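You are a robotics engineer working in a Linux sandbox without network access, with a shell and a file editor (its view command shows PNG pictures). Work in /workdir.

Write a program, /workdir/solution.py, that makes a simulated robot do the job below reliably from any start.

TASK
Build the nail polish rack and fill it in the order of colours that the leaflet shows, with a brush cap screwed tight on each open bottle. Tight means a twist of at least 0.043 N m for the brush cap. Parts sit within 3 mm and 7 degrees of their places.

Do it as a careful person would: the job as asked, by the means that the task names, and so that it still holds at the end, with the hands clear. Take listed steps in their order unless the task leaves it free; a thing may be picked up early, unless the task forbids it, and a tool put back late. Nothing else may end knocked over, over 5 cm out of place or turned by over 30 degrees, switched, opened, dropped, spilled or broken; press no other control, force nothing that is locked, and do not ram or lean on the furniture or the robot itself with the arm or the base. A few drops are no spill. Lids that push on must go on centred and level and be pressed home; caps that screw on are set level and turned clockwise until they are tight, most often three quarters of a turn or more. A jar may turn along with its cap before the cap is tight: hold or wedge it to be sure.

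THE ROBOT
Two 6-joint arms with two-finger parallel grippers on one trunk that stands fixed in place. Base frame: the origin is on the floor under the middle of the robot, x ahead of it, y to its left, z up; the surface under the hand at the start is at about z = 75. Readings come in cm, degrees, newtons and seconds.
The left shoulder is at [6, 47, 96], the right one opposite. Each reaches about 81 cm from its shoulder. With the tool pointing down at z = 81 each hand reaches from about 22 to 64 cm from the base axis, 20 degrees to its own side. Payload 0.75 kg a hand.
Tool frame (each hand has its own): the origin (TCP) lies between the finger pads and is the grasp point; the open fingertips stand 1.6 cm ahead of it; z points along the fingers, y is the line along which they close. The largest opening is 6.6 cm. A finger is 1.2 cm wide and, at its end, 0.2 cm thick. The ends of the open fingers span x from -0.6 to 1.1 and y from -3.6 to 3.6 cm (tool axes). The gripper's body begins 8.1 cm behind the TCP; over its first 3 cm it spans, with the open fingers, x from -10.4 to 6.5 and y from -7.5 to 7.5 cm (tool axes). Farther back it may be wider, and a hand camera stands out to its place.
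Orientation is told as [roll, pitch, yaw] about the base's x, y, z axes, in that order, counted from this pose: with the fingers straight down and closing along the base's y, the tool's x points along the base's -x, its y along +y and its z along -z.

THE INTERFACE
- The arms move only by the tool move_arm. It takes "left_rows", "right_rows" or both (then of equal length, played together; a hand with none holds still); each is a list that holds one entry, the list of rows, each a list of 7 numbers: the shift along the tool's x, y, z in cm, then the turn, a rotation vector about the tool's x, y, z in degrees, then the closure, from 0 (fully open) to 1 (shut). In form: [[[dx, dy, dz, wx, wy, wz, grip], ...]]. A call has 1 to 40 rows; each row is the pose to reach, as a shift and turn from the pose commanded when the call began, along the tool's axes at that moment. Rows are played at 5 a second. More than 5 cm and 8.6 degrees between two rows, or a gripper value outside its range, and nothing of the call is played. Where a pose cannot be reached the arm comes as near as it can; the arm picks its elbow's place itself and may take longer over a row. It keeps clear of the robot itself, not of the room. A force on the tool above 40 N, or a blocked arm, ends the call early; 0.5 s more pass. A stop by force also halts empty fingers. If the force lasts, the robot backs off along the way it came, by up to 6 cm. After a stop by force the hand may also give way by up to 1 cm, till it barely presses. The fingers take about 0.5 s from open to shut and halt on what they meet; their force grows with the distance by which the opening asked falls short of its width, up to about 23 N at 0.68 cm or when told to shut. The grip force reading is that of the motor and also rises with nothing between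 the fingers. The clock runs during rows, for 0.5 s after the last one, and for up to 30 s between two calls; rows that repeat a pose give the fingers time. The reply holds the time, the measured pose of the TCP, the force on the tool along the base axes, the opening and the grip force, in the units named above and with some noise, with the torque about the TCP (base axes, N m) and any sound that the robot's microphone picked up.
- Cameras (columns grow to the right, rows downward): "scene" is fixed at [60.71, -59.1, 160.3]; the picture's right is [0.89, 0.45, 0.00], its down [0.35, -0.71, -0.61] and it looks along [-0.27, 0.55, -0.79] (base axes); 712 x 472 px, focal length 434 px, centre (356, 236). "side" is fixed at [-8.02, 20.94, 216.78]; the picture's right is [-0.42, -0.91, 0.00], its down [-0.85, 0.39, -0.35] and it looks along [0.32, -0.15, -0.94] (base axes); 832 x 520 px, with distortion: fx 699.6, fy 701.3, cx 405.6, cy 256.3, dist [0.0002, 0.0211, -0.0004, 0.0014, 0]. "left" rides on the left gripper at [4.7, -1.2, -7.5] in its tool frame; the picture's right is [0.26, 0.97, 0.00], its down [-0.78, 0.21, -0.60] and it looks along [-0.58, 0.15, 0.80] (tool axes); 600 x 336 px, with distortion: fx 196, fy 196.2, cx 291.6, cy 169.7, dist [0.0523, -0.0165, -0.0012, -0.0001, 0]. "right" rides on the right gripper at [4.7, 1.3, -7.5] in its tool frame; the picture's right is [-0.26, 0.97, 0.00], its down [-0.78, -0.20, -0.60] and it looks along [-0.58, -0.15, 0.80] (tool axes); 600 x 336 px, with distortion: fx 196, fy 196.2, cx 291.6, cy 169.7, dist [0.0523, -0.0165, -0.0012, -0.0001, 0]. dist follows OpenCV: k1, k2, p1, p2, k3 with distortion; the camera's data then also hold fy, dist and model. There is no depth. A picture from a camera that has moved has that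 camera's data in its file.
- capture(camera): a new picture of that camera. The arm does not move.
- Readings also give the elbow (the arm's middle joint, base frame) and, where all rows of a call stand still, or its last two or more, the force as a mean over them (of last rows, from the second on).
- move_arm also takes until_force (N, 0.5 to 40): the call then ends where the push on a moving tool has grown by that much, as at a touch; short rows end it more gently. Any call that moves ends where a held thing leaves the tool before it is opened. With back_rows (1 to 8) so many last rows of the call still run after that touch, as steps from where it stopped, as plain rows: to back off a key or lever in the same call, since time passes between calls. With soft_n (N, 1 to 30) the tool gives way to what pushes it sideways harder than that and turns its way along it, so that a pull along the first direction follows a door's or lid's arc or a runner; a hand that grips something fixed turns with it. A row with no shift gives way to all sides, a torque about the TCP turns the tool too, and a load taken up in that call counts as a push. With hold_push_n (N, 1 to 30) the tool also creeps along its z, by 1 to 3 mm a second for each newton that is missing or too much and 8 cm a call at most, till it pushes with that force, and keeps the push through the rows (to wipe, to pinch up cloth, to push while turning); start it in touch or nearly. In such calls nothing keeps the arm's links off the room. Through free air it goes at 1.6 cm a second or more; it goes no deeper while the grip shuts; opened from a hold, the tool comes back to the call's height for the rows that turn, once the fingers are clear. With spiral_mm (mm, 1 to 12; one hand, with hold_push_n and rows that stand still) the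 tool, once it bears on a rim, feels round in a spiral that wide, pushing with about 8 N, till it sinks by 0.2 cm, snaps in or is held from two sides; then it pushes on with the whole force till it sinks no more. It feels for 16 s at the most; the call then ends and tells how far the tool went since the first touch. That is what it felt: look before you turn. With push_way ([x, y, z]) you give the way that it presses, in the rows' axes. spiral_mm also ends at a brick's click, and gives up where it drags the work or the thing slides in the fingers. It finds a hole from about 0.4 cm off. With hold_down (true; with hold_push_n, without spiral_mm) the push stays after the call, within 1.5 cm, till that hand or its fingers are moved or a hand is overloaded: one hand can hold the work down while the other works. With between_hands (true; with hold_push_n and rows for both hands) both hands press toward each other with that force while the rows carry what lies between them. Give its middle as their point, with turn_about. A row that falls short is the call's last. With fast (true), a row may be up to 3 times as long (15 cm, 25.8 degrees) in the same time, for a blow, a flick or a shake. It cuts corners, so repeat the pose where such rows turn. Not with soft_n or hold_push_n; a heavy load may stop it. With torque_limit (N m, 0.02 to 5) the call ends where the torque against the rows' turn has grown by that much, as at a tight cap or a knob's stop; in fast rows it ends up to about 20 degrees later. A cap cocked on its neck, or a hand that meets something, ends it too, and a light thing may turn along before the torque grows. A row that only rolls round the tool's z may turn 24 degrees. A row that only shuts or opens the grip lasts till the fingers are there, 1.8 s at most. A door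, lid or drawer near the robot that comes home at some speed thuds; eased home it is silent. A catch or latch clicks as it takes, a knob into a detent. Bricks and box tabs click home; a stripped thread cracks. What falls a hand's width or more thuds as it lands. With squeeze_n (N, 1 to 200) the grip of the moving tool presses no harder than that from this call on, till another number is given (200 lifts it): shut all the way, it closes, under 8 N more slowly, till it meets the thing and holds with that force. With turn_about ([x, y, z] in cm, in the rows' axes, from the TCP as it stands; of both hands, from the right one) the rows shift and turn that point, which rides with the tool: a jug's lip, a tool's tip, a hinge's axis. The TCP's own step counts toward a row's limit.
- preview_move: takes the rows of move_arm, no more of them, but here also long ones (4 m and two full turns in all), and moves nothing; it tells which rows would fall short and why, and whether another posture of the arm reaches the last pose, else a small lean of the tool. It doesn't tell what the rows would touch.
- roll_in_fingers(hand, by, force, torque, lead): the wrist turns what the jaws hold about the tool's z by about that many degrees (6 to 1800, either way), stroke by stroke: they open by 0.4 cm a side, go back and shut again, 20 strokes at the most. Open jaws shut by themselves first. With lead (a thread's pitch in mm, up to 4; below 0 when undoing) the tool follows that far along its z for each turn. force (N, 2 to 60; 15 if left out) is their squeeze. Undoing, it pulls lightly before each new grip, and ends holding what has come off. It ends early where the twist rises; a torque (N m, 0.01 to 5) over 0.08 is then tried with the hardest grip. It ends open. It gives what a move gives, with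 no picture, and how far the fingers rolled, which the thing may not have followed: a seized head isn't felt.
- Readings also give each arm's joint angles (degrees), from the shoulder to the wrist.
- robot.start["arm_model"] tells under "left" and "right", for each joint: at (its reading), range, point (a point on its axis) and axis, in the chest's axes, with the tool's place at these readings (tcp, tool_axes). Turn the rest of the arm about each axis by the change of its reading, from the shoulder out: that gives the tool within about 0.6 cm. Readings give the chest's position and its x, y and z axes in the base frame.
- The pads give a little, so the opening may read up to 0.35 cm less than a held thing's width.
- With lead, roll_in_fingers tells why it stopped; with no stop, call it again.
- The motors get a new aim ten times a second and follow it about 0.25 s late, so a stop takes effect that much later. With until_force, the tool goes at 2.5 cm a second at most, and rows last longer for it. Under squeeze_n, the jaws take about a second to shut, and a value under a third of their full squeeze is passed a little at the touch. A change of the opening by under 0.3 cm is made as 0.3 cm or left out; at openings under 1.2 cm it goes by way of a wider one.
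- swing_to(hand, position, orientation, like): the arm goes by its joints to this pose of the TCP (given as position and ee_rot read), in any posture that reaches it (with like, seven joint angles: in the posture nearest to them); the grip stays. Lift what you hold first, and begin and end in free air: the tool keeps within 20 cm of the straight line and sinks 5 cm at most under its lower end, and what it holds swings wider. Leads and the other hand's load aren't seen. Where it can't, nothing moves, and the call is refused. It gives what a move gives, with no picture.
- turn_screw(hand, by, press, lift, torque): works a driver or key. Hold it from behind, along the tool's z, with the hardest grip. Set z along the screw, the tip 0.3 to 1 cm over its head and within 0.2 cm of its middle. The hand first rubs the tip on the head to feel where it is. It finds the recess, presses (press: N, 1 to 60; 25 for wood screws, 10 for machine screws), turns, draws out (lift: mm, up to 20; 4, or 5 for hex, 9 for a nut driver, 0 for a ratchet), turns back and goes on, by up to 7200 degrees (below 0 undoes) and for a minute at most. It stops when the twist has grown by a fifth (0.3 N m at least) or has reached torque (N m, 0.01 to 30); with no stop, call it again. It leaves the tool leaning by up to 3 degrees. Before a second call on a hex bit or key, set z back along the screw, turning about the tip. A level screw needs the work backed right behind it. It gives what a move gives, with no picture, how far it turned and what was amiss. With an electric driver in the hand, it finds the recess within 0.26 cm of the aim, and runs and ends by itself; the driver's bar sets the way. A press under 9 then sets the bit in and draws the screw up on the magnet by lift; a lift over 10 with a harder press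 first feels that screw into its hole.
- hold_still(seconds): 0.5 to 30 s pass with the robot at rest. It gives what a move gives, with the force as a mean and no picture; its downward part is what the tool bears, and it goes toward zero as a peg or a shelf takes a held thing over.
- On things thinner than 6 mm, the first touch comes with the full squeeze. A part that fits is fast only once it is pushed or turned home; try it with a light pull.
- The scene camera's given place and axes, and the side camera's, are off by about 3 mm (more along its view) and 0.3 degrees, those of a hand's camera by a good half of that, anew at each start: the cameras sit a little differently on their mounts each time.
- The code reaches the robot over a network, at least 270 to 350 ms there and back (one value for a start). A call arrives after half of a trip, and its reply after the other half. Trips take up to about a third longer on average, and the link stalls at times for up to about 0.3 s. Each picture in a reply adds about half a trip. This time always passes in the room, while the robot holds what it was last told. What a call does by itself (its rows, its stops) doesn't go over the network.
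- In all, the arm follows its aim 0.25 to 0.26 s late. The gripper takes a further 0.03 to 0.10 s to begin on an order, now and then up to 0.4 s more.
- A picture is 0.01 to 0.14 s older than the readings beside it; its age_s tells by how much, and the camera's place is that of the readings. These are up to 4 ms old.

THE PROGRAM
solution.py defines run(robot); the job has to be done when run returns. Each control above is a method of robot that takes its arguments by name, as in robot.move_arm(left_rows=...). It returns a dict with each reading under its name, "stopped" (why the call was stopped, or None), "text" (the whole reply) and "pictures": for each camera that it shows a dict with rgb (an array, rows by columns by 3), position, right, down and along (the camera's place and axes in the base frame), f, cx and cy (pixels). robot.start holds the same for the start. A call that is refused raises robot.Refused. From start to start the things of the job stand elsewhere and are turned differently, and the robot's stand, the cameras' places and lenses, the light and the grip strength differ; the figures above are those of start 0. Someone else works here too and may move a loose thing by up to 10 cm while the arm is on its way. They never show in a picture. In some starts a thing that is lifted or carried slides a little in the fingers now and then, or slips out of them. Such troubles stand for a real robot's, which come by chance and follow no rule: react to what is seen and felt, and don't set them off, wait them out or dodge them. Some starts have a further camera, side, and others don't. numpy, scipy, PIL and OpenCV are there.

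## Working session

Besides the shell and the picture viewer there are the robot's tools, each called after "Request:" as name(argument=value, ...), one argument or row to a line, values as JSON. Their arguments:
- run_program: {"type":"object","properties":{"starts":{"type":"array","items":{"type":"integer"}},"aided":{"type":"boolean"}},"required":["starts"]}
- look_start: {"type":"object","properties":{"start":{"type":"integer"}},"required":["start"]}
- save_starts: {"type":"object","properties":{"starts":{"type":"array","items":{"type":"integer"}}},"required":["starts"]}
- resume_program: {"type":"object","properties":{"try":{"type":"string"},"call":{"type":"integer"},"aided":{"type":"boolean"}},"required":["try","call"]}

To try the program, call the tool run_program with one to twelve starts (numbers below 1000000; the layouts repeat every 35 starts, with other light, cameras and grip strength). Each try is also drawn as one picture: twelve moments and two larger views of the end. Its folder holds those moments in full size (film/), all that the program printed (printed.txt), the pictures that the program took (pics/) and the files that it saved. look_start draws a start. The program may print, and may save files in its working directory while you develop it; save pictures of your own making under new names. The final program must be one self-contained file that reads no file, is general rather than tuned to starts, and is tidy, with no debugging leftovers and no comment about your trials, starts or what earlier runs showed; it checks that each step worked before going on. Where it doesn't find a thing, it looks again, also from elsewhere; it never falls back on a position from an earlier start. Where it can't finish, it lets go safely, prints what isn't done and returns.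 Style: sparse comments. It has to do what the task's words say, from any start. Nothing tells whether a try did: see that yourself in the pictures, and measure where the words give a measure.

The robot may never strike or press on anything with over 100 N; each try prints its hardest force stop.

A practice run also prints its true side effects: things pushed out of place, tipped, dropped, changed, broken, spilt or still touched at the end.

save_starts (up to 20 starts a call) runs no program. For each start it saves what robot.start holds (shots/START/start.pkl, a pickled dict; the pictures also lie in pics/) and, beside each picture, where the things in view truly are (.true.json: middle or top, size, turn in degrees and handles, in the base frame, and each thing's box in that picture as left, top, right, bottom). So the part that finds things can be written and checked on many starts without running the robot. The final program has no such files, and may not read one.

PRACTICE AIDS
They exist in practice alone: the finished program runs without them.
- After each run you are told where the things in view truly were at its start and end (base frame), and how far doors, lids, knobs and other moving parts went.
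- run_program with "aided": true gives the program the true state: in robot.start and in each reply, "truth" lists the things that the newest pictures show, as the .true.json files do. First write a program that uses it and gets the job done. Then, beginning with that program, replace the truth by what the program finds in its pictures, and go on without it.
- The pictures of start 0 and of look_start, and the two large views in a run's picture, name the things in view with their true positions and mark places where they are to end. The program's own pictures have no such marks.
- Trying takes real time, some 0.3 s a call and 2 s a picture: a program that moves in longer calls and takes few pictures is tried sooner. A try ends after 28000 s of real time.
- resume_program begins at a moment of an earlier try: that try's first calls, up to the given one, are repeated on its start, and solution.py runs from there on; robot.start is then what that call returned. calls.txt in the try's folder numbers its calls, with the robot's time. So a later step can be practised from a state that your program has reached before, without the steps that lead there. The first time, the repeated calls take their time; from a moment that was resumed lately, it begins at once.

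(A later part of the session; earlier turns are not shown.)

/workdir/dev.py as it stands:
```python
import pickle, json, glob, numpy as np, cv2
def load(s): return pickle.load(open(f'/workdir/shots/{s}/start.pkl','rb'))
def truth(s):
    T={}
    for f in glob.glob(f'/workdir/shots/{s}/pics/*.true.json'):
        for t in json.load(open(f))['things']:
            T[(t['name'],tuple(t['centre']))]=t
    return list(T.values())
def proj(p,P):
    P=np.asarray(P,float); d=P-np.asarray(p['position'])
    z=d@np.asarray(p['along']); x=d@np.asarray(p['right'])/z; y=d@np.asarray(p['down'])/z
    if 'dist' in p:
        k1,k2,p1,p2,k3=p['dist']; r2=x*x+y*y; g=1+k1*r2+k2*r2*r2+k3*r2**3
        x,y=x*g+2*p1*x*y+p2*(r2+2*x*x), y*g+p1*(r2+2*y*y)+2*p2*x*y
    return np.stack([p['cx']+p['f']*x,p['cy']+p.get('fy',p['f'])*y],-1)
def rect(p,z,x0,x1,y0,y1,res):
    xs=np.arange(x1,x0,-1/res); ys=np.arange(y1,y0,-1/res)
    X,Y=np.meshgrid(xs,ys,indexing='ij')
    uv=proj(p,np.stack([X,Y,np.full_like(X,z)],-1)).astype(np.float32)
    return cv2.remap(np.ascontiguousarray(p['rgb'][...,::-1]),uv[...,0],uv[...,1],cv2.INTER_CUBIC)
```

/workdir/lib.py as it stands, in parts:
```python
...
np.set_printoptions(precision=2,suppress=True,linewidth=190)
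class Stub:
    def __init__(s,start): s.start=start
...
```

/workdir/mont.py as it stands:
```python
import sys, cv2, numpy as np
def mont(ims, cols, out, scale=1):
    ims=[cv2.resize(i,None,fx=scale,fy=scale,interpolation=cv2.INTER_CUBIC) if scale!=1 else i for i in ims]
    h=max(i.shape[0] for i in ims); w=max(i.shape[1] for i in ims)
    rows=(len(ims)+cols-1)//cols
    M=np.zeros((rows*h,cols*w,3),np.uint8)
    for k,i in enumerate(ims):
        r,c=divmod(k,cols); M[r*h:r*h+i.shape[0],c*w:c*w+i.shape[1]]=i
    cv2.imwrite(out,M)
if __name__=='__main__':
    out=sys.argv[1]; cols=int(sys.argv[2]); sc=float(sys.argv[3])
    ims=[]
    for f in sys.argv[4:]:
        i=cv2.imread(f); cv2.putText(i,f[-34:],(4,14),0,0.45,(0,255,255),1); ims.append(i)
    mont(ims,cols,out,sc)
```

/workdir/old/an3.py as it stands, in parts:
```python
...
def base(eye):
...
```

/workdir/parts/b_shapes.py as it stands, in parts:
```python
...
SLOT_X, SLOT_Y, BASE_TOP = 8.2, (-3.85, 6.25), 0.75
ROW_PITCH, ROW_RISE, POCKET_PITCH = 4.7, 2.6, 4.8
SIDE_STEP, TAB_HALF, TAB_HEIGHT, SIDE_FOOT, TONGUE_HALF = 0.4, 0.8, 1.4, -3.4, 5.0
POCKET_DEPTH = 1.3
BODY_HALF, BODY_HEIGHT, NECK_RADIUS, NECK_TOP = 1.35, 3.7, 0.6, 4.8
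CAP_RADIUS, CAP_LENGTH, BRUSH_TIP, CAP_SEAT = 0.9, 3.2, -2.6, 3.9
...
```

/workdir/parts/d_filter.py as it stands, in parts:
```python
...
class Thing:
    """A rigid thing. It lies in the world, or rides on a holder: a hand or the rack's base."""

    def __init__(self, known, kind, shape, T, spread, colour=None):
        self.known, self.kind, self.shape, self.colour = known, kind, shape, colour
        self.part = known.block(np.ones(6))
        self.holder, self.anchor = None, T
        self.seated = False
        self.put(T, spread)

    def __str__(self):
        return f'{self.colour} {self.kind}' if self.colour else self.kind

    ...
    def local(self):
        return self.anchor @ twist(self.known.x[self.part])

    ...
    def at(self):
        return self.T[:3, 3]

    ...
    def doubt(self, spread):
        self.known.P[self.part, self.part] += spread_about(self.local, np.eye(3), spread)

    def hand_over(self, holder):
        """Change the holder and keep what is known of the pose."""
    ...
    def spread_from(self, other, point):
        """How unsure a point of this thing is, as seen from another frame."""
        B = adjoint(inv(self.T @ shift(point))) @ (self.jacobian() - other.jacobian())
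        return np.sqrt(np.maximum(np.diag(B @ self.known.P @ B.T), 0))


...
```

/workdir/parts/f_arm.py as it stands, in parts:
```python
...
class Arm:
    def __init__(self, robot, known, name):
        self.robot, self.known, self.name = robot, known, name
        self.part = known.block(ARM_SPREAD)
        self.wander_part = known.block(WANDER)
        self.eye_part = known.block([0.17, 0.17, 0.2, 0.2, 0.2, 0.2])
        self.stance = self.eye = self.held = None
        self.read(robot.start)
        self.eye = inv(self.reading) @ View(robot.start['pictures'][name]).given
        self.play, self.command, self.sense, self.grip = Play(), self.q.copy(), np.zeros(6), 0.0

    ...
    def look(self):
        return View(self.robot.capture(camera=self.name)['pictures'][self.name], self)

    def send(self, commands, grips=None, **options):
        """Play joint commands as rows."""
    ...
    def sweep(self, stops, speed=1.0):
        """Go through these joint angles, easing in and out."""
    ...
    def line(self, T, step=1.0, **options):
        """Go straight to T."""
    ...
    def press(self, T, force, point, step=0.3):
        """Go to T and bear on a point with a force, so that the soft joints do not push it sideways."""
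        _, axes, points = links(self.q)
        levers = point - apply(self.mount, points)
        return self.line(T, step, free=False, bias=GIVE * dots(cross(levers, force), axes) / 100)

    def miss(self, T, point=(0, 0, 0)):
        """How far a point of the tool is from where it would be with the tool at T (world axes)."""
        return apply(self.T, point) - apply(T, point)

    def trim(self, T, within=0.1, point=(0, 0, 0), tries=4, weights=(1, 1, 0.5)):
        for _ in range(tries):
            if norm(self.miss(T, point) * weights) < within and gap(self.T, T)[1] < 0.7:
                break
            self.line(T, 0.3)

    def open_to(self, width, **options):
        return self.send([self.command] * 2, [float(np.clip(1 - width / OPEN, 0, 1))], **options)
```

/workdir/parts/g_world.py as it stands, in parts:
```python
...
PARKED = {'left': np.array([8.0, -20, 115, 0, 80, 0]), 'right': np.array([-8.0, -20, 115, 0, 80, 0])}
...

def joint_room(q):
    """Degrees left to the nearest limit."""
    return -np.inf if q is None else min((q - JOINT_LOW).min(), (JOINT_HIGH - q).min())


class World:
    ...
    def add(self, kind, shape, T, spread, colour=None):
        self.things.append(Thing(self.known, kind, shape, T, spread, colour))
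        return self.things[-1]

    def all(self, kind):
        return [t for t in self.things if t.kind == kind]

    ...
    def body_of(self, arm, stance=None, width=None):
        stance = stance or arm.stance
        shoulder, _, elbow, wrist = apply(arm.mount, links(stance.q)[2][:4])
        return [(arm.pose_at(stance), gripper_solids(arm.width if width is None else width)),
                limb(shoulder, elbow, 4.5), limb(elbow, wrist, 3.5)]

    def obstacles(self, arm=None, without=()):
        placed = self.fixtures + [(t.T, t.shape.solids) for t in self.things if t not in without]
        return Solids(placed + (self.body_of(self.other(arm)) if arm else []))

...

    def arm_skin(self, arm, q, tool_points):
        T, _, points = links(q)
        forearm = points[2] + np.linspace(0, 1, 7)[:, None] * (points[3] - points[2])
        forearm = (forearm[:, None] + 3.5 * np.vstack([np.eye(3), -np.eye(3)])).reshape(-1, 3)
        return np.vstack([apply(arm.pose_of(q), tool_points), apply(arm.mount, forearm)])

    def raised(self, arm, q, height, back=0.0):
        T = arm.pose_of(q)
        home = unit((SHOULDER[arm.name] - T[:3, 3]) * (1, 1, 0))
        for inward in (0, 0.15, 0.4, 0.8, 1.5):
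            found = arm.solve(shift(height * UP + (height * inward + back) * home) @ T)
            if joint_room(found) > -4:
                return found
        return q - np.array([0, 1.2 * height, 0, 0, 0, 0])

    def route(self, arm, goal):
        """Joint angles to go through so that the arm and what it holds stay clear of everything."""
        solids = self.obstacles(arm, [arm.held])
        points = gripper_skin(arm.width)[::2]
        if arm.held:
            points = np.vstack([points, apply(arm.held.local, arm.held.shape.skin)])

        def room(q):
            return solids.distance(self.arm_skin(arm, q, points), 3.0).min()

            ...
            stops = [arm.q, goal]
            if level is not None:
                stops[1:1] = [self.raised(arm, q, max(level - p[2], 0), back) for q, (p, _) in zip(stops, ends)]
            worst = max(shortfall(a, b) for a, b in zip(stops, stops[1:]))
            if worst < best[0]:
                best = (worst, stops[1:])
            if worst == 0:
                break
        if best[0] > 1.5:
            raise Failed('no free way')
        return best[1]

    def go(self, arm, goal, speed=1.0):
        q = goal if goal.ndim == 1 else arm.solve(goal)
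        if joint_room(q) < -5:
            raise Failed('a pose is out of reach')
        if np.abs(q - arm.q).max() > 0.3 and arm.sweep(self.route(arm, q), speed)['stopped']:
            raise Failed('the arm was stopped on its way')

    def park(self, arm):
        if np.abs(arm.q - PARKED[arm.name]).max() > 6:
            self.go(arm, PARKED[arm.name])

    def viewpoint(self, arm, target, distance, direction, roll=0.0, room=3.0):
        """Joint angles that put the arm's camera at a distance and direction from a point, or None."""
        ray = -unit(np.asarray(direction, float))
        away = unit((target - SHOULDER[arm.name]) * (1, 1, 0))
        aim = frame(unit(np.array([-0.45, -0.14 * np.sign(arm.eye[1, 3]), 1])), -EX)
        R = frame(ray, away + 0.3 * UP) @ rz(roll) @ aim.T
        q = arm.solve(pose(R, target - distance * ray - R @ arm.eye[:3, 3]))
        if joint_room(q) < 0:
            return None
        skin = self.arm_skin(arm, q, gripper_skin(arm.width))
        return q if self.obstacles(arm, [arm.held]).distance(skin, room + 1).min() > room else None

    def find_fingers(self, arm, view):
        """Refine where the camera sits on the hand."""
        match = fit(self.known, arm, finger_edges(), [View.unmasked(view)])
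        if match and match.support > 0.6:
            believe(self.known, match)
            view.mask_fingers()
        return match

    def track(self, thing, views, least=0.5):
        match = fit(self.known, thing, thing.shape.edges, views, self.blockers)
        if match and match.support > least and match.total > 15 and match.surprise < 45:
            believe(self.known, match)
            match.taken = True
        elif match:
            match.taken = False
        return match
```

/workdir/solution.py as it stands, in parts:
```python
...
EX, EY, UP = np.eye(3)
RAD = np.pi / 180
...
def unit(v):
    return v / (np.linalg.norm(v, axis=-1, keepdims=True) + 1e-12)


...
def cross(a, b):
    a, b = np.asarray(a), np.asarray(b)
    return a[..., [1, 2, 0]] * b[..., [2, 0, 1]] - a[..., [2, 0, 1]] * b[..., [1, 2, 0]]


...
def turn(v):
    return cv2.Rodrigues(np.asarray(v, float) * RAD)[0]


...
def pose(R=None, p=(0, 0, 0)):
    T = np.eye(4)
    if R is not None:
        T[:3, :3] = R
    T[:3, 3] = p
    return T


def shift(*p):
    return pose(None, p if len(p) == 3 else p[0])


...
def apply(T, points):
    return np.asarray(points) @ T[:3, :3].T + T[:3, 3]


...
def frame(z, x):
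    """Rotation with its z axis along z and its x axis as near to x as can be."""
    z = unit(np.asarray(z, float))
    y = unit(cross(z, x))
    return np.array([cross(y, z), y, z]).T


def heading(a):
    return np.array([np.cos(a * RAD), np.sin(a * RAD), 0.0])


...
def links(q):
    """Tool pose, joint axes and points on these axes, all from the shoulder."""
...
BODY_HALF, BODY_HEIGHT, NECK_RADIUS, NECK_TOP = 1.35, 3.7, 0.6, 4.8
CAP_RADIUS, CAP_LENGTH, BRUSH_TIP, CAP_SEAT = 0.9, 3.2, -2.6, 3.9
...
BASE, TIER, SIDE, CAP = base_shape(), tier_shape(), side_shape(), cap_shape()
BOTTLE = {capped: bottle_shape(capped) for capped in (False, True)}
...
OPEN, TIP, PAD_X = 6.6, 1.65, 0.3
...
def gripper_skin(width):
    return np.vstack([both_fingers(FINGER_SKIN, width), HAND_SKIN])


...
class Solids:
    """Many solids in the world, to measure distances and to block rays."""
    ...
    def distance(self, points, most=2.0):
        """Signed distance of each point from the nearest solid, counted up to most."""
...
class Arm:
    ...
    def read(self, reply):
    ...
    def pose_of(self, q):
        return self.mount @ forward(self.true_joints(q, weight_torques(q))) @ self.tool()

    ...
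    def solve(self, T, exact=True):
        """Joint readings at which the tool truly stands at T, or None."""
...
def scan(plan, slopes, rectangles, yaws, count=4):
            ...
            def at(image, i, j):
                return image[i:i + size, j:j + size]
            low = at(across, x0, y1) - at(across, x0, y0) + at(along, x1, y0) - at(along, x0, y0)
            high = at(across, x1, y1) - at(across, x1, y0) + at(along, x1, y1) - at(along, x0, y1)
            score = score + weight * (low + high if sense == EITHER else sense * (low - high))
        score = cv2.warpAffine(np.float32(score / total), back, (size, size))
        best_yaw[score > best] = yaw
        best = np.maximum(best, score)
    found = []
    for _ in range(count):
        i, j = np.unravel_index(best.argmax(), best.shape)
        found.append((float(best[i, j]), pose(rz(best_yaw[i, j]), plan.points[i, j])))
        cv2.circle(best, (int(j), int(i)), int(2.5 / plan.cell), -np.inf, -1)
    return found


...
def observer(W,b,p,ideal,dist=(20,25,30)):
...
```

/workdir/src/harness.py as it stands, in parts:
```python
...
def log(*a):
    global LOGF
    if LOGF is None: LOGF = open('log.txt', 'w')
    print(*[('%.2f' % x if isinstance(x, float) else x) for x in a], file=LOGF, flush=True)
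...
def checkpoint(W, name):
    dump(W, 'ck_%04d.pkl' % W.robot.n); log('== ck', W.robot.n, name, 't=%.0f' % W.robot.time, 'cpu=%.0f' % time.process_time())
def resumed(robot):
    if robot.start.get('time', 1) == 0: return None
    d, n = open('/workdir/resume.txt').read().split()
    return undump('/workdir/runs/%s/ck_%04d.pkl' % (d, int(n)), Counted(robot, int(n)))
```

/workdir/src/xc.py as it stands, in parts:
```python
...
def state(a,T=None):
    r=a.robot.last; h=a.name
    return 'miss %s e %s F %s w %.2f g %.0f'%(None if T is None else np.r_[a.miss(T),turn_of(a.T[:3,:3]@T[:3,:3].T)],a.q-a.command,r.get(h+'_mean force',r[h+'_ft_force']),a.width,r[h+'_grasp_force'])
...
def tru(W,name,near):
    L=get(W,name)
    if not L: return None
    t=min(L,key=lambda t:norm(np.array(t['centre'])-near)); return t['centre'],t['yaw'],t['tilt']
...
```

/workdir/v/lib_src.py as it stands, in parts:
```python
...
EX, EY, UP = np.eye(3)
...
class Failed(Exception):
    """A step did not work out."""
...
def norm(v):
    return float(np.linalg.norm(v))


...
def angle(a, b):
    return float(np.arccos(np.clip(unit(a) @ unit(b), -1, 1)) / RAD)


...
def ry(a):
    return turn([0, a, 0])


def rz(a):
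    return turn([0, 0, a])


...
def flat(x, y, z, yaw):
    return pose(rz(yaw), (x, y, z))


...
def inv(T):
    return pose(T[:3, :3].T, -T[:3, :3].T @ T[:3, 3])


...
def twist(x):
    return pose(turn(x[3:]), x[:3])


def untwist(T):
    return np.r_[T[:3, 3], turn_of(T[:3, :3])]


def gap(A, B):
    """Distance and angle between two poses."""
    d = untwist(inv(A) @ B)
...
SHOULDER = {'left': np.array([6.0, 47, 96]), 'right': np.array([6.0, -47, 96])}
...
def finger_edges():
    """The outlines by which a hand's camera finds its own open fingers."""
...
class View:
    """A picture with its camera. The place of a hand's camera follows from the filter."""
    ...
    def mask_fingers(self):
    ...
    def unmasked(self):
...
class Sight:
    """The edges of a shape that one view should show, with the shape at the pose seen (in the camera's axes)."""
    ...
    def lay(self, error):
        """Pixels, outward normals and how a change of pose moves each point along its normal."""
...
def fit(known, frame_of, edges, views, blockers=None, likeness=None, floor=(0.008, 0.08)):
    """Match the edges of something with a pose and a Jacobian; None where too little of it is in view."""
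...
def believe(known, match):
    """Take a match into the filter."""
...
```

```bash
cd /workdir
cat > build.py <<'EOF'
import sys,glob
parts=sorted(glob.glob('/workdir/parts/[a-z]_*.py'))
def source(extra=(),debug=True):
    s=''.join(open(p).read() for p in parts)
    if not debug: s=''.join(l for l in s.splitlines(True) if not l.rstrip().endswith('#dbg'))
    return s+''.join('\n\n'+open('/workdir/'+e).read() for e in extra)
if __name__=='__main__':
    open('/workdir/solution.py','w').write(source(sys.argv[1:],len(sys.argv)>1))
EOF
sed -i 's/^class Stub:/def log(*a): pass\nclass Stub:/' lib.py
cat > parts/i_plan.py <<'EOF'


# ---------------------------------------------------------------- choosing grasps

MOST_TILT = 62


class Grasps:
    """All ways to pinch one kind of thing, as tool poses in the thing's frame."""

    def __init__(self, shape, *families):
        own = Solids([(pose(), shape.solids)])
        found = []
        for point, depth, width, closings, tilts, cost in families:
            skin = gripper_skin(width + 0.6)
            for closing, tilt in itertools.product(closings, tilts):
                pointing = turn(heading(closing) * tilt) @ -UP
                T = pose(frame(pointing, cross(heading(closing), pointing)), point) @ shift(-PAD_X, 0, depth - TIP)
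                found.append((T, width, cost, len(closings) > 4, own, skin))
        self.T, self.width, self.cost, self.round = (np.array([f[k] for f in found]) for k in range(4))
        self.own, self.checked = own, {}

    def fits(self, k):
        if k not in self.checked:
            self.checked[k] = self.own.distance(apply(self.T[k], gripper_skin(self.width[k] + 0.6)), 0.3).min() > 0.1
        return self.checked[k]


def tilts(most, step=7.5):
    return np.arange(-most, most + (most < 180), step)


ALL_ROUND, SQUARE = range(0, 360, 15), (0, 90, 180, 270)
BODY_GRASPS = [((0, 0, z), 0.7, 2 * BODY_HALF, SQUARE, tilts(180), cost) for z, cost in ((2.1, 0), (2.55, 0.1), (3.0, 0.4))]
GRASPS = {
    SIDE: Grasps(SIDE, *[((0, y, z), 0.9, 0.6, (0, 180), tilts(60), cost)
                         for y, z, cost in ((0.6, -1.0, 0), (2.2, -0.8, 0.2), (-1, -1.2, 0.4), (4, 0.6, 0.6))]),
    TIER: Grasps(TIER, *[((x, 0, 0.3), 0.65, 4.2, (90, 270), tilts(60), 0.3 * abs(x)) for x in (0, -1.5, 1.5, -3, 3)]),
    BOTTLE[False]: Grasps(BOTTLE[False], *BODY_GRASPS, ((0, 0, 4.4), 0.35, 2 * NECK_RADIUS, ALL_ROUND, tilts(180, 15), 2.5)),
    BOTTLE[True]: Grasps(BOTTLE[True], *BODY_GRASPS, ((0, 0, 5.3), 0.8, 2 * CAP_RADIUS, ALL_ROUND, tilts(180, 15), 0.8)),
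    CAP: Grasps(CAP, *[((0, 0, 1.8), depth, 2 * CAP_RADIUS, ALL_ROUND, tilts(180), cost) for depth, cost in ((0.95, 0), (0.6, 0.2))])}
SKIN_MARGIN = np.minimum(0.08 + 0.05 * (TIP - gripper_skin(0)[:, 2]), 0.8)


def way_out(T):
    """Upward, but between the fingers."""
    return unit(UP - T[2, 1] * T[:3, 1])


def backed(T, height):
    return shift(height * way_out(T)) @ T


def clearance(solids, T, opening):
    """The room that the hand has at T and on its way there."""
    skin = apply(T, gripper_skin(opening))
    room = (solids.distance(skin, 1.4) - SKIN_MARGIN).min()
    for height in (0.9, 2.0, 4.0):
        if room > -0.3:
            room = min(room, (solids.distance(skin + height * way_out(T), 1.4) - SKIN_MARGIN).min())
    return room


class Station:
    """A pose of a thing, with what it costs to take it there or to let it go there."""

    def __init__(self, world, thing, T, solids, taking, weight, goal=None):
        self.world, self.T, self.solids, self.taking, self.goal = world, T, solids, taking, goal
        self.grasps, self.costs, self.rooms = GRASPS[thing.shape], {}, {}
        self.tools = T @ self.grasps.T
        tilt = np.arccos(np.clip(-self.tools[:, 2, 2], -1, 1)) / RAD
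        self.least = np.where(tilt < MOST_TILT, weight * (tilt / 40) ** 2 + (self.tools[:, 2, 1] / 0.35) ** 2, np.inf)

    def opening(self, k):
        """The best opening for a grasp and the room that it leaves."""
        if k not in self.rooms:
            best = (-np.inf, 0)
            for extra in (1.8, 1.2, 0.8) if self.taking else (1.2, 0.7):
                opening = min(self.grasps.width[k] + extra, OPEN)
                inside = extra / 2 - (0.25 if self.taking else 0)
                if inside > best[0]:
                    best = max(best, (min(clearance(self.solids, self.tools[k], opening), inside), opening))
            self.rooms[k] = best
        return self.rooms[k]

    def cost(self, arm, k):
        if (arm, k) not in self.costs:
            self.costs[arm, k] = self.least[k] + self.strain(arm, k)
        return self.costs[arm, k]

    def strain(self, arm, k):
        q = arm.solve(self.tools[k])
        reach = joint_room(q)
        if reach < 0 or joint_room(arm.solve(backed(self.tools[k], 5))) < -3 or not self.grasps.fits(k):
            return np.inf
        room = self.opening(k)[0]
        if room < -0.15 or self.solids.distance(forearm_skin(arm, q)).min() < 1.5:
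            return np.inf
        return max(0, 1 - reach / 14) ** 2 * 1.5 + max(0, 1 - room / 0.4) ** 2 * 1.5


class Leg:
    """One carry: which hand takes a thing how, and where it sets it down."""

    def __init__(self, cost=np.inf, arm=None, k=None, start=None, end=None):
        self.cost, self.arm, self.k, self.start, self.end = cost, arm, k, start, end


def best_leg(arms, start, ends, bound=np.inf, shunned=lambda arm, k: 0):
    least = np.array([start.least + end.least + start.grasps.cost for end in ends])
    best = Leg(bound)
    for index in np.argsort(least, None):
        e, k = divmod(int(index), least.shape[1])
        if least[e, k] >= best.cost:
            break
        for arm in arms:
            cost = start.grasps.cost[k] + shunned(arm, k) + start.cost(arm, k)
            if cost + ends[e].least[k] < best.cost:
                cost += ends[e].cost(arm, k)
                if cost < best.cost:
                    best = Leg(cost, arm, k, start, ends[e])
    return best
EOF
python3 - <<'EOF'
s=open('parts/i_plan.py').read()
s=s.replace('''        own = Solids([(pose(), shape.solids)])
        found = []''','''        found = []''').replace('''            skin = gripper_skin(width + 0.6)
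''','').replace("len(closings) > 4, own, skin))","len(closings) > 4))").replace("self.own, self.checked = own, {}","self.own, self.checked = Solids([(pose(), shape.solids)]), {}").replace("for point, depth, width, closings, tilts, cost in","for point, depth, width, closings, leans, cost in").replace("product(closings, tilts)","product(closings, leans)")
open('parts/i_plan.py','w').write(s)
s=open('parts/g_world.py').read()
a=s.index('    def arm_skin'); b=s.index('    def raised')
s=s[:a]+s[b:]
s=s.replace('''def joint_room(q):''','''def forearm_skin(arm, q):
    elbow, wrist = links(q)[2][2:4]
    middle = elbow + np.linspace(0, 1, 7)[:, None] * (wrist - elbow)
    return apply(arm.mount, (middle[:, None] + 3.5 * np.vstack([np.eye(3), -np.eye(3)])).reshape(-1, 3))


def arm_skin(arm, q, tool_points):
    return np.vstack([apply(arm.pose_of(q), tool_points), forearm_skin(arm, q)])


def joint_room(q):''').replace('self.arm_skin','arm_skin')
open('parts/g_world.py','w').write(s)
EOF
python3 -c "
from lib import *
for s in (0,5):
  for t in truth(s):
    if 'bottle' in t['name'] or 'cap' in t['name']: print({k:v for k,v in t.items() if k not in('box',)})
" | cut -c1-200
```

```text
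{'name': 'polish bottle', 'centre': [64.7, -28.7, 76.3], 'size': [2.7, 2.7, 7.1], 'yaw': -128.0, 'tilt': 90, 'foot_top_z': [75.0, 77.7]}
{'name': 'polish bottle', 'centre': [32.4, -16.6, 79.1], 'size': [2.7, 2.7, 7.1], 'yaw': -138.0, 'tilt': 0, 'foot_top_z': [75.6, 82.7]}
{'name': 'polish bottle', 'centre': [29.7, -27.0, 79.1], 'size': [2.7, 2.7, 7.1], 'yaw': -17.0, 'tilt': 0, 'foot_top_z': [75.6, 82.7]}
{'name': 'polish bottle', 'centre': [48.7, -10.7, 79.1], 'size': [2.7, 2.7, 7.1], 'yaw': 122.0, 'tilt': 0, 'foot_top_z': [75.6, 82.7]}
{'name': 'polish bottle', 'centre': [39.3, -14.2, 78.0], 'size': [2.7, 2.7, 4.8], 'yaw': 162.0, 'tilt': 0, 'foot_top_z': [75.6, 80.4]}
{'name': 'polish bottle', 'centre': [34.9, -34.3, 79.1], 'size': [2.7, 2.7, 7.1], 'yaw': 93.0, 'tilt': 0, 'foot_top_z': [75.6, 82.7]}
{'name': 'polish bottle', 'centre': [42.3, -38.0, 78.0], 'size': [2.7, 2.7, 4.8], 'yaw': 32.0, 'tilt': 0, 'foot_top_z': [75.6, 80.4]}
{'name': 'polish bottle', 'centre': [51.6, -26.6, 78.0], 'size': [2.7, 2.7, 4.8], 'yaw': -70.0, 'tilt': 0, 'foot_top_z': [75.6, 80.4]}
{'name': 'polish bottle', 'centre': [44.8, -23.2, 78.0], 'size': [2.7, 2.7, 4.8], 'yaw': -4.0, 'tilt': 0, 'foot_top_z': [75.6, 80.4]}
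{'name': 'brush cap', 'centre': [57.3, -4.9, 75.9], 'size': [1.8, 1.8, 5.8], 'yaw': 126.0, 'tilt': 92, 'foot_top_z': [74.7, 77.1]}
{'name': 'polish bottle', 'centre': [35.4, -37.7, 79.1], 'size': [2.7, 2.7, 7.1], 'yaw': -108.0, 'tilt': 0, 'foot_top_z': [75.6, 82.7]}
{'name': 'polish bottle', 'centre': [19.9, -52.8, 76.3], 'size': [2.7, 2.7, 7.1], 'yaw': 68.0, 'tilt': 90, 'foot_top_z': [75.0, 77.7]}
{'name': 'polish bottle', 'centre': [29.0, -46.6, 79.1], 'size': [2.7, 2.7, 7.1], 'yaw': -57.0, 'tilt': 0, 'foot_top_z': [75.6, 82.7]}
{'name': 'polish bottle', 'centre': [36.4, -31.6, 79.1], 'size': [2.7, 2.7, 7.1], 'yaw': -1.0, 'tilt': 0, 'foot_top_z': [75.6, 82.7]}
{'name': 'polish bottle', 'centre': [25.5, -41.6, 78.0], 'size': [2.7, 2.7, 4.8], 'yaw': 98.0, 'tilt': 0, 'foot_top_z': [75.6, 80.4]}
{'name': 'polish bottle', 'centre': [38.3, -43.3, 79.1], 'size': [2.7, 2.7, 7.1], 'yaw': 29.0, 'tilt': 0, 'foot_top_z': [75.6, 82.7]}
{'name': 'polish bottle', 'centre': [50.7, -45.1, 77.7], 'size': [2.7, 2.7, 4.8], 'yaw': -127.0, 'tilt': 15, 'foot_top_z': [74.9, 80.5]}
{'name': 'polish bottle', 'centre': [32.7, -17.1, 76.3], 'size': [2.7, 2.7, 4.8], 'yaw': 41.0, 'tilt': 90, 'foot_top_z': [75.0, 77.7]}
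{'name': 'polish bottle', 'centre': [28.6, -32.4, 78.0], 'size': [2.7, 2.7, 4.8], 'yaw': 169.0, 'tilt': 0, 'foot_top_z': [75.6, 80.4]}
{'name': 'brush cap', 'centre': [45.7, -17.1, 75.9], 'size': [1.8, 1.8, 5.8], 'yaw': -127.0, 'tilt': 92, 'foot_top_z': [74.7, 77.1]}
```

```bash
cd /workdir && python3 - <<'EOF'
s=open('parts/g_world.py').read()
a=s.index('    def go(self')
s=s[:a]+'''    def go(self, arm, goal, speed=1.0):
        q = goal if goal.ndim == 1 else arm.solve(goal)
        if joint_room(q) < -5:
            raise Failed('a pose is out of reach')
        if np.abs(q - arm.q).max() < 0.3:
            return
        other = self.other(arm)
        stops = self.route(arm, q) if self.apart(arm, q) > 3 else None
        if stops is None and not self.parked(other):
            self.park(other)
        stops = stops or self.route(arm, q)
        if stops is None:
            raise Failed('there is no free way')
        if arm.sweep(stops, speed)['stopped']:
            raise Failed('the arm was stopped on its way')

    def apart(self, arm, q):
        """How far the arm would be from the other one."""
        return Solids(self.body_of(self.other(arm))).distance(arm_skin(arm, q, gripper_skin(arm.width)), 8).min()

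    def parked(self, arm):
        return np.abs(arm.q - PARKED[arm.name]).max() < 6

    def park(self, arm):
        if not self.parked(arm):
            stops = self.route(arm, PARKED[arm.name])
            if stops is None or arm.sweep(stops)['stopped']:
                raise Failed('an arm cannot be drawn back')

    def viewpoint(self, arm, solids, target, distance, direction, roll, room=3.0):
        """Joint angles that put the arm's camera at a distance and direction from a point, or None."""
        ray = -unit(np.asarray(direction, float))
        away = unit((target - SHOULDER[arm.name]) * (1, 1, 0))
        aim = frame(unit(np.array([-0.4, -0.14 * np.sign(arm.eye[1, 3]), 1])), -EX)
        R = frame(ray, away + 0.3 * UP) @ rz(roll) @ aim.T
        q = arm.solve(pose(R, target - distance * ray - R @ arm.eye[:3, 3]))
        if joint_room(q) < 0 or solids.distance(arm_skin(arm, q, gripper_skin(arm.width)), room + 1).min() < room:
            return None
        return q

    def vantage(self, arm, thing, distances=(16, 22, 28), unlike=()):
        """Joint angles from which the arm's camera sees a thing well, and from another side than before."""
        middle = apply(thing.T, thing.shape.solids[:, :3].mean(0))
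        solids, view = self.obstacles(arm, [arm.held]), copy.copy(arm.view)
        blockers = Solids([(t.T, t.shape.solids) for t in self.things] + self.fixtures[1:] + self.body_of(self.other(arm)))
        view.arm, size = None, np.ptp(thing.shape.skin, axis=0).max()
        scale = np.repeat([1, 2 / size / RAD], 3) * 0.3

        def cost(q):
            view.given = arm.pose_of(q) @ arm.eye
            sight = Sight(view, thing.shape.edges[::2], inv(view.given) @ thing.T, blockers)
            if sight.count < 8:
                return np.inf
            J = sight.lay(np.zeros(6))[2] * scale
            left = np.trace(np.linalg.inv(np.eye(6) + J.T @ (J * sight.share[:, None]) * min(1, 40 / sight.count)))
            alike = sum(max(0, 1 - angle(view.given[:3, 3] - middle, p - middle) / 60) for p in unlike)
            return np.log(left) + 1.5 * alike + np.abs(q - arm.q).max() / 250

        found = [(cost(arm.q) - 0.4, arm.q)] if self.apart(arm, arm.q) > 3 else []
        for distance, around, up in itertools.product(distances, range(0, 360, 30), (15, 32, 50, 70)):
            direction = heading(around + up) + np.tan(up * RAD) * UP
            for roll in (0, 60, -60, 120, -120, 180):
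                q = self.viewpoint(arm, solids, middle, distance, direction, roll)
                if q is not None and self.apart(arm, q) > 4:
                    found.append((cost(q), q))
                    break
        return [q for value, q in sorted(found, key=lambda f: f[0]) if value < np.inf]

    def turn_to(self, arm, thing, **options):
        """Bring the arm's camera to see a thing, without making the other arm move."""
        for q in self.vantage(arm, thing, **options)[:4]:
            stops = [] if q is arm.q else self.route(arm, q)
            if stops is not None:
                return not stops or not arm.sweep(stops)['stopped']
        return False

    def find_fingers(self, arm, view):
        """Refine where the camera sits on the hand."""
        match = fit(self.known, arm, finger_edges(), [View.unmasked(view)])
        if match and match.support > 0.6:
            believe(self.known, match)
            view.mask_fingers()

    def track(self, thing, views, least=0.5):
        """Refine a thing's pose. True if it was found, False if it is not there, None if it is out of sight."""
        match = fit(self.known, thing, thing.shape.edges, views, self.blockers, thing.likeness)
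        if match is None or match.total < 12:
            return None
        found = match.support > least and match.surprise < 45
        log('     ', str(thing), 'b%.1f n%d s%.2f x%.0f' % (match.blur, match.total, match.support, match.surprise), '' if found else 'NO')  #dbg
        if found:
            believe(self.known, match)
        return found

    def look(self, *arms):
        """New pictures, in which the base and the trays show where the cameras are."""
        views = [arm.look() for arm in arms]
        for mark in self.all('base') + self.all('tray'):
            self.track(mark, views, 0.6)
        return views
'''
s=s.replace('''        if best[0] > 1.5:
            raise Failed('no free way')
        return best[1]''','''        return best[1] if best[0] < 1.5 else None''')
s=s.replace('''        """Joint angles to go through so that the arm and what it holds stay clear of everything."""''','''        """Joint angles to go through so that the arm and what it holds stay clear of everything, or None."""''')
open('parts/g_world.py','w').write(s)
s=open('parts/f_arm.py').read()
s=s.replace('''        return View(self.robot.capture(camera=self.name)['pictures'][self.name], self)''','''        self.view = View(self.robot.capture(camera=self.name)['pictures'][self.name], self)
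        return self.view''').replace("self.stance = self.eye = self.held = None","self.stance = self.eye = self.held = self.view = None")
open('parts/f_arm.py','w').write(s)
s=open('parts/d_filter.py').read()
s=s.replace('''    """A rigid thing. It lies in the world, or rides on a holder: a hand or the rack's base."""
''','''    """A rigid thing. It lies in the world, or rides on a holder: a hand or the rack's base."""

    likeness = None
''')
open('parts/d_filter.py','w').write(s)
EOF
cat > parts/j_handle.py <<'EOF'


# ---------------------------------------------------------------- taking things and putting them down

PECKS = 0.13 * np.array([(0, 0), (0, 0), (1, 0), (-1, 0), (0, 1), (0, -1), (1, 1), (-1, -1), (1, -1), (-1, 1)])


class Lost(Failed):
    """A thing is not where it was thought to be."""


class Place:
    """Where a thing is to go. Its lowest point leads, and meets a rim at each of the heights in mouths."""

    def __init__(self, holder, local, lead=(0, 0, 0), mouths=()):
        self.holder, self.local, self.lead, self.mouths = holder, local, np.array(lead, float), mouths

    @property
    def T(self):
        return self.local if self.holder is None else self.holder.T @ self.local

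    def offset(self, thing):
        return apply(thing.T, self.lead) - apply(self.T, self.lead)


def confirm(world, thing, views, spread):
    """Look for a thing where it should be, then around there."""
    found = world.track(thing, views)
    if found is False:
        thing.doubt(spread)
        found = world.track(thing, views, 0.6)
    return found


def take(world, thing, leg):
    arm, grasps, k = leg.arm, leg.start.grasps, leg.k
    width, opening = grasps.width[k], leg.start.opening(k)[1]

    def tool(height):
        return backed(thing.T @ grasps.T[k], height)

    arm.open_to(opening)
    world.go(arm, tool(5.5))
    for height, step in ((2.0, 0.8), (0, 0.5)):
        thing.doubt((0.05, 0.05, 0.02, 0.3, 0.3, 1))
        if confirm(world, thing, world.look(arm), (0.6, 0.6, 0.2, 3, 3, 12)) is False:
            raise Lost(f'the {thing} is not where it was')
        if height and norm(arm.miss(tool(5.5))) > 0.5:
            arm.line(tool(5.0))
        arm.line(tool(height), step)
    arm.trim(tool(0), 0.12, tries=2)
    held = untwist(inv(arm.T) @ thing.T @ grasps.T[k]) * (1, 0, 1, 0, 1, 0)
    log('at grasp', arm.miss(tool(0)), state(arm))  #dbg
    arm.send([arm.command] * 4, [1 - (opening + width) / 2 / OPEN, 1 - width / OPEN, 1])
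    if abs(arm.width + 0.1 - width) > 0.3:
        arm.open_to(opening)
        arm.line(backed(arm.T, 5))
        raise Lost(f'the {thing} is not between the fingers')
    thing.put(twist(held) @ inv(grasps.T[k]), (0.12, 0.03, 0.12, 1.2, 2.5, 4 if grasps.round[k] else 1.2), arm)
    arm.held = thing
    arm.line(shift(0, 0, 1.6) @ arm.T, 0.5)
    arm.line(backed(arm.T, 2.5))
    check_hold(world, arm, [arm])
    log('in hand', untwist(thing.local @ grasps.T[k]), thing.spread_from(arm, (0, 0, 0)), arm.width)  #dbg


def check_hold(world, arm, eyes):
    """See that the hand still has its thing, and how."""
    thing = arm.held
    if arm.width < 0.25:
        arm.held = None
        thing.hand_over(None)
        raise Lost(f'the {thing} has slipped out of the fingers')
    thing.doubt((0.03, 0.005, 0.03, 0.1, 0.6, 0.1))
    return confirm(world, thing, world.look(*eyes), (0.4, 0.02, 0.4, 1, 10, 1))


def put(world, thing, leg, watched=False):
    arm, place = leg.arm, leg.end.goal
    eyes = [arm]

    def tool(height, aside=(0, 0)):
        return shift(aside[0], aside[1], height) @ place.T @ inv(thing.local)

    def height():
        return place.offset(thing)[2]

    def observe(watch):
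        if watch and len(eyes) == 1 and world.turn_to(world.other(arm), thing, unlike=[arm.view.T[:3, 3]]):
            eyes.append(world.other(arm))
        check_hold(world, arm, eyes)

    def enter(mouth):
        for aside in PECKS @ place.T[:2, :2].T:
            arm.line(tool(mouth + 0.3, aside), 0.3)
            arm.trim(tool(mouth + 0.3, aside), 0.08, apply(thing.local, place.lead), weights=(1, 1, 0.3))
            arm.line(tool(mouth - 0.45, aside), 0.3, free=False)
            log('peck', aside, place.offset(thing), state(arm))  #dbg
            if height() > mouth - 0.3:
                arm.press(shift(0, 0, -0.15) @ arm.T, -2 * UP, apply(thing.T, place.lead))
                log('more', place.offset(thing), state(arm))  #dbg
            if height() < mouth - 0.3:
                return
            arm.line(shift(0, 0, 0.6) @ arm.T, 0.3)
            thing.doubt((0.05, 0.01, 0.05, 0.5, 2, 0.5))
            observe(True)
        raise Failed(f'the {thing} does not go in')

    def sink(to):
        force = 1.0
        while height() > to + 0.04 and force < 8:
            before = height()
            arm.press(tool(max(before - 0.4, to - 0.15), place.offset(thing)), -force * UP, apply(thing.T, place.lead))
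            log('press', force, place.offset(thing), state(arm))  #dbg
            force += 2.5 * (before - height() < 0.1)
        arm.line(arm.T, free=False)

    top = max(place.mouths, default=0)
    world.go(arm, tool(top + 3))
    observe(False)
    arm.line(tool(top + 0.9), 0.5)
    observe(watched)
    log('hover', place.offset(thing), thing.spread_from(place.holder or arm, place.lead))  #dbg
    checkpoint(world, 'hover')  #dbg
    for mouth in place.mouths:
        enter(mouth)
    sink(0)
    thing.doubt((0.05, 0.01, 0.05, 0.5, 2, 0.5))
    observe(False)
    log('sunk', place.offset(thing), gap(thing.T, place.T)[1])  #dbg
    let_go(arm, place.holder, leg.end.opening(leg.k)[1])


def let_go(arm, holder, opening):
    thing, arm.held = arm.held, None
    thing.hand_over(holder)
    arm.send([arm.command] * 4, [1 - arm.width / OPEN, 1 - (arm.width + opening) / 2 / OPEN, 1 - opening / OPEN])
    arm.line(backed(arm.T, 5), 0.6)
    thing.doubt((0.08, 0.08, 0.08, 1, 1, 1))


# ---------------------------------------------------------------- the rack's places

SIDE_HEIGHT, ROW_Y = BASE_TOP - SIDE_FOOT, np.mean(SLOT_Y)


def tier_pose(row):
    return shift(0, ROW_Y + row * ROW_PITCH, SIDE_HEIGHT + SIDE_STEP + row * ROW_RISE + 0.8)


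def side_places(base, x):
    return [Place(base, shift(x, ROW_Y, SIDE_HEIGHT), (0, 0, -4.4), [1.0])]


def tier_places(base, row):
    return [Place(base, tier_pose(row) @ pose(rz(a)), (0, 0, -0.8), [TAB_HEIGHT]) for a in (0, 180)]


def bottle_places(base, row, column):
    pocket = tier_pose(row) @ shift(column * POCKET_PITCH, 0, 0.8 - POCKET_DEPTH)
    return [Place(base, pocket @ pose(rz(a)), mouths=[POCKET_DEPTH]) for a in SQUARE]


def cap_places(bottle):
    mouths = [NECK_TOP - BRUSH_TIP - CAP_SEAT, NECK_TOP - CAP_SEAT]
    return [Place(bottle, flat(0, 0, CAP_SEAT, a), (0, 0, BRUSH_TIP), mouths) for a in ALL_ROUND]


def direct_leg(world, thing, places):
    solids = world.obstacles(without=[thing])
    ends = [Station(world, thing, place.T, solids, False, 1.0, place) for place in places]
    return best_leg(world.arms.values(), Station(world, thing, thing.T, solids, True, 0.5), ends)
EOF
cat > src/x5.py <<'EOF'
COL='red orange yellow green teal blue purple pink brown'.split()
def carry(W,t,places,watched=False):
    t0=time.process_time(); leg=direct_leg(W,t,places); k=leg.k
    log('LEG',str(t),leg.cost,leg.arm.name,leg.start.grasps.width[k],'tilts',angle(leg.start.tools[k][:3,2],-UP),angle(leg.end.tools[k][:3,2],-UP),leg.start.opening(k),leg.end.opening(k),time.process_time()-t0)
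    take(W,t,leg); put(W,t,leg,watched); W.track(t,W.look(leg.arm)); log('END',leg.end.goal.offset(t),gap(t.T,leg.end.goal.T)[1],tru(W,{'tier':'pocket tier','bottle':'polish bottle','cap':'brush cap','side':'stepped side'}[t.kind],t.at))
    return leg
def run(robot):
    W=resumed(robot); a=W.arms['left']; b=W.arms['right']; base=W.base; W.look(a,b)
    if not W.all('bottle'):
        for s in W.all('side'): s.put(shift(np.sign(s.local[0,3])*SLOT_X,ROW_Y,SIDE_HEIGHT),(.03,.03,.01,.1,.5,.1),base)
        W.fixtures=[W.fixtures[0],W.fixtures[-1]]
        for c,x in zip(COL,[x for x in W.truth0 if x['name']=='polish bottle']):
            R=rz(x['yaw'])@ry(x['tilt']); h=x['size'][2]; W.add('bottle',BOTTLE[h>6],pose(R,x['centre'])@shift(0,0,-h/2),(.1,.1,.05,.5,.5,1),c)
    for row in(-1,0,1):
        t=min([t for t in W.all('tier') if t.holder is None],key=lambda t:t.at[0])
        leg=carry(W,t,tier_places(base,row)); t.put(leg.end.goal.local,(.05,.05,.01,.1,.1,.1),base)
    checkpoint(W,'rack')
    for c,row,col in(('purple',1,-1),('pink',1,0),('brown',1,1),('green',0,-1),('teal',0,0),('blue',0,1),('orange',-1,0),('yellow',-1,1)):
        t=[t for t in W.things if t.colour==c][0]; carry(W,t,bottle_places(base,row,col)); checkpoint(W,c)
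    W.park(b)
EOF
echo "018_start0 125" > resume.txt; python3 build.py src/harness.py src/xc.py src/x5.py
```

```text
(no output)
```

Request:
resume_program(
  try="018_start0",
  call=125,
  aided=true,
)

```text
start 0: the program crashed; ended at 710 s after 271 calls; force stops 1, the hardest at 40 N; side effects: rack brown is still touched; picture: runs/019_start0/film.png
truly, at the start (base frame, cm): polish rack base middle [45.8, 4.4, 75.7], turned -94.0 degrees; stepped side middle [36.7, 26.3, 80.1], turned -89.0 degrees; stepped side middle [51.9, 26.5, 80.1], turned -89.0 degrees; pocket tier middle [32.2, 46.2, 76.4], turned -100.0 degrees; pocket tier middle [43.6, 41.4, 76.4], turned -89.0 degrees; pocket tier middle [61.9, 42.1, 76.3], turned 9.0 degrees; polish bottle middle [64.7, -28.7, 76.3], turned -128.0 degrees; polish bottle middle [32.4, -16.6, 79.1], turned -138.0 degrees; polish bottle middle [29.7, -27.0, 79.1], turned -17.0 degrees; polish bottle middle [48.7, -10.7, 79.1], turned 122.0 degrees; polish bottle middle [39.3, -14.2, 78.0], turned 162.0 degrees; polish bottle middle [34.9, -34.3, 79.1], turned 93.0 degrees; polish bottle middle [42.3, -38.0, 78.0], turned 32.0 degrees; polish bottle middle [51.6, -26.6, 78.0], turned -70.0 degrees; polish bottle middle [44.8, -23.2, 78.0], turned -4.0 degrees; brush cap middle [57.3, -4.9, 75.9], turned 126.0 degrees
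truly, at the end (base frame, cm): polish rack base middle [34.4, 3.7, 75.7], turned -89.0 degrees; stepped side middle [35.5, 12.0, 79.9], turned -88.0 degrees; stepped side middle [35.9, -4.4, 79.9], turned -88.0 degrees; pocket tier middle [31.0, 3.6, 78.5], turned -89.0 degrees; pocket tier middle [35.7, 3.8, 81.1], turned -89.0 degrees; pocket tier middle [40.4, 4.0, 83.7], turned -88.0 degrees; polish bottle middle [64.7, -28.7, 76.3], turned -128.0 degrees; polish bottle middle [32.4, -16.6, 79.1], turned -138.0 degrees; polish bottle middle [29.7, -27.0, 79.1], turned -17.0 degrees; polish bottle middle [48.7, -10.7, 79.1], turned 122.0 degrees; polish bottle middle [39.3, -14.2, 78.0], turned 162.0 degrees; polish bottle middle [34.9, -34.3, 79.1], turned 93.0 degrees; polish bottle middle [40.3, 8.7, 85.7], turned 1.0 degrees; polish bottle middle [40.3, 4.0, 85.7], turned 91.0 degrees; polish bottle middle [40.4, -2.7, 87.4], turned 0.0 degrees; brush cap middle [57.3, -4.9, 75.9], turned 126.0 degrees
Traceback (most recent call last):
  File "solution.py", line 1723, in run
    t=[t for t in W.things if t.colour==c][0]; carry(W,t,bottle_places(base,row,col)); checkpoint(W,c)
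                                               ~~~~~^^^^^^^^^^^^^^^^^^^^^^^^^^^^^^^^^
  File "solution.py", line 1709, in carry
    take(W,t,leg); put(W,t,leg,watched); W.track(t,W.look(leg.arm)); log('END',leg.end.goal.offset(t),gap(t.T,leg.end.goal.T)[1],tru(W,{'tier':'pocket tier','bottle':'polish bottle','cap':'brush cap','side':'stepped side'}[t.kind],t.at))
                   ~~~^^^^^^^^^^^^^^^^^
  File "solution.py", line 1508, in put
    enter(mouth)
    ~~~~~^^^^^^^
  File "solution.py", line 1489, in enter
    raise Failed(f'the {thing} does not go in')
<run_path>.Failed: the brown bottle does not go in
```

```bash
cd /workdir && ./lg 019 '^(LEG|END|hover|==|peck|more|sunk|in hand|   #)|NO' | head -100
```

```text
LEG tier .00 left 4.20 tilts .35 .02 (np.float64(0.3875666457784762), np.float64(6.0)) (np.float64(0.5999999999999999), np.float64(5.4)) .01
in hand [.05 .01 -.15 .5 -.28 .12] [.01 .01 .02 .46 .16 .12] 4.11
hover [.09 .06 2.29] [.03 .02 .03 .3 .13 .13]
== ck 141 hover t=270 cpu=1
peck [. .] [.04 -.04 1.03] F [1.7, -3.1, 6.0] w 4.11 g 23
sunk [.15 -.14 .79] 3.62
END [.13 -.02 .76] 4.81 ([31.1, 3.7, 79.2], -88.0, 5)
LEG tier .00 left 4.20 tilts .21 .03 (np.float64(0.4466249735858146), np.float64(6.0)) (np.float64(0.5999999999999999), np.float64(5.4)) .00
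in hand [.11 .01 -.18 .82 -.36 . ] [.01 .01 .02 .47 .16 .12] 4.11
hover [.1 .2 2.17] [.05 .03 .02 .29 .13 .13]
== ck 170 hover t=323 cpu=2
peck [. .] [.03 -.11 1.29] F [1.1, -2.1, 6.6] w 4.11 g 23
more [-.03 -.03 1. ] F [-2.8, 3.7, 4.2] w 4.11 g 23
sunk [.05 -.26 .82] 3.82
 tier b1.6 n151 s0.39 x12 NO
END [.05 -.28 .82] 3.82 ([35.6, 3.8, 81.1], -89.0, 0)
LEG tier .05 left 4.20 tilts 5.18 7.48 (np.float64(0.5999999999999999), np.float64(6.0)) (np.float64(0.5999999999999999), np.float64(5.4)) .01
in hand [.4 .01 .74 .56 .77 -.36] [.01 .01 .02 .45 .16 .13] 4.11
hover [.07 .07 2.31] [.05 .04 .05 .31 .15 .14]
== ck 202 hover t=382 cpu=3
peck [. .] [.12 -.24 1.28] F [3.1, -5.7, 8.0] w 4.11 g 22
more [.09 -.13 .99] F [-2.6, 2.6, 3.5] w 4.11 g 23
sunk [. -.27 .02] .17
END [-. -. -.02] .16 ([40.4, 3.8, 83.7], -89.0, 0)
== ck 217 rack t=406 cpu=3
LEG purple bottle 1.02 right 2.70 tilts 30.00 30.02 (np.float64(0.5999999999999999), np.float64(4.5)) (np.float64(0.313782217351996), np.float64(3.900
 #226 stopped: stopped in row 3 (right hand): the force on the tool passed its limit at 40 N (the readings are from after the stop); the commanded pos
 #226 stops so far: 1, the hardest at 40 N
 #226 stopped in row 3 (right hand): the force on the tool passed its limit at 40 N (the readings are from after the stop); the commanded pose is now 
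 #227 stops so far: 1, the hardest at 40 N
 #228 stops so far: 1, the hardest at 40 N
in hand [-.31 .01 1.52 .27 1.43 -.12] [.02 .03 .05 .43 .32 .6 ] 2.62
 #230 stops so far: 1, the hardest at 40 N
 #231 stops so far: 1, the hardest at 40 N
 #233 stops so far: 1, the hardest at 40 N
hover [-.06 -.06 2.12] [.04 .05 .06 .36 .29 .42]
== ck 234 hover t=441 cpu=4
 #235 stops so far: 1, the hardest at 40 N
 #236 stops so far: 1, the hardest at 40 N
 #237 stops so far: 1, the hardest at 40 N
 #238 stops so far: 1, the hardest at 40 N
 #239 stops so far: 1, the hardest at 40 N
peck [. .] [-.03 .05 1.05] F [1.6, 3.7, 4.4] w 2.62 g 22
 #240 stops so far: 1, the hardest at 40 N
more [-.01 .07 .97] F [5.5, 8.7, 9.3] w 2.62 g 22
 #241 stops so far: 1, the hardest at 40 N
 #242 stops so far: 1, the hardest at 40 N
 #243 stops so far: 1, the hardest at 40 N
 #244 stops so far: 1, the hardest at 40 N
sunk [.25 -.37 .12] 1.71
 #246 stops so far: 1, the hardest at 40 N
 #247 stops so far: 1, the hardest at 40 N
 tray b0.4 n16 s0.54 x0 NO
END [.32 -.18 .02] 2.01 ([40.2, 8.6, 85.7], 1.0, 0)
== ck 248 purple t=463 cpu=4
LEG pink bottle .32 right 2.70 tilts 15.00 15.02 (np.float64(0.5999999999999999), np.float64(4.5)) (np.float64(0.36444239904734316), np.float64(3.9000
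 #249 stops so far: 1, the hardest at 40 N
 #250 stops so far: 1, the hardest at 40 N
 #252 stops so far: 1, the hardest at 40 N
 #253 stops so far: 1, the hardest at 40 N
 #255 stops so far: 1, the hardest at 40 N
 #256 stops so far: 1, the hardest at 40 N
 #257 stops so far: 1, the hardest at 40 N
 #258 stops so far: 1, the hardest at 40 N
in hand [-.02 -.02 .05 -.37 -.06 .24] [.02 .03 .05 .35 .27 .62] 2.62
 #260 stops so far: 1, the hardest at 40 N
 #262 stops so far: 1, the hardest at 40 N
hover [-.06 -. 2.06] [.04 .04 .05 .28 .27 .46]
== ck 263 hover t=498 cpu=4
 #264 stops so far: 1, the hardest at 40 N
 #265 stops so far: 1, the hardest at 40 N
 #266 stops so far: 1, the hardest at 40 N
 #267 stops so far: 1, the hardest at 40 N
 #268 stops so far: 1, the hardest at 40 N
peck [. .] [.04 -.04 .69] F [4.8, 4.8, 4.2] w 2.62 g 23
 #269 stops so far: 1, the hardest at 40 N
 #270 stops so far: 1, the hardest at 40 N
sunk [.12 .06 .03] .73
 #272 stops so far: 1, the hardest at 40 N
 #273 stops so far: 1, the hardest at 40 N
 tray b0.6 n25 s0.54 x1 NO
END [.2 .1 .01] .97 ([40.2, 3.9, 85.7], 91.0, 0)
== ck 274 pink t=515 cpu=4
LEG brown bottle .11 right 2.70 tilts .00 .02 (np.float64(0.5999999999999999), np.float64(4.5)) (np.float64(0.4700000000006926), np.float64(3.90000000
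 #275 stops so far: 1, the hardest at 40 N
 #276 stops so far: 1, the hardest at 40 N
 #278 stops so far: 1, the hardest at 40 N
 #280 stops so far: 1, the hardest at 40 N
 #281 stops so far: 1, the hardest at 40 N
 #282 stops so far: 1, the hardest at 40 N
 #283 stops so far: 1, the hardest at 40 N
in hand [-.24 -.04 .06 -.31 1.34 -.8 ] [.02 .02 .05 .36 .25 .71] 2.65
 #285 stops so far: 1, the hardest at 40 N
 #287 stops so far: 1, the hardest at 40 N
hover [.09 .34 2.39] [.03 .05 .05 .32 .22 .56]
== ck 288 hover t=540 cpu=5
 #289 stops so far: 1, the hardest at 40 N
 #290 stops so far: 1, the hardest at 40 N
 #291 stops so far: 1, the hardest at 40 N
 #292 stops so far: 1, the hardest at 40 N
```

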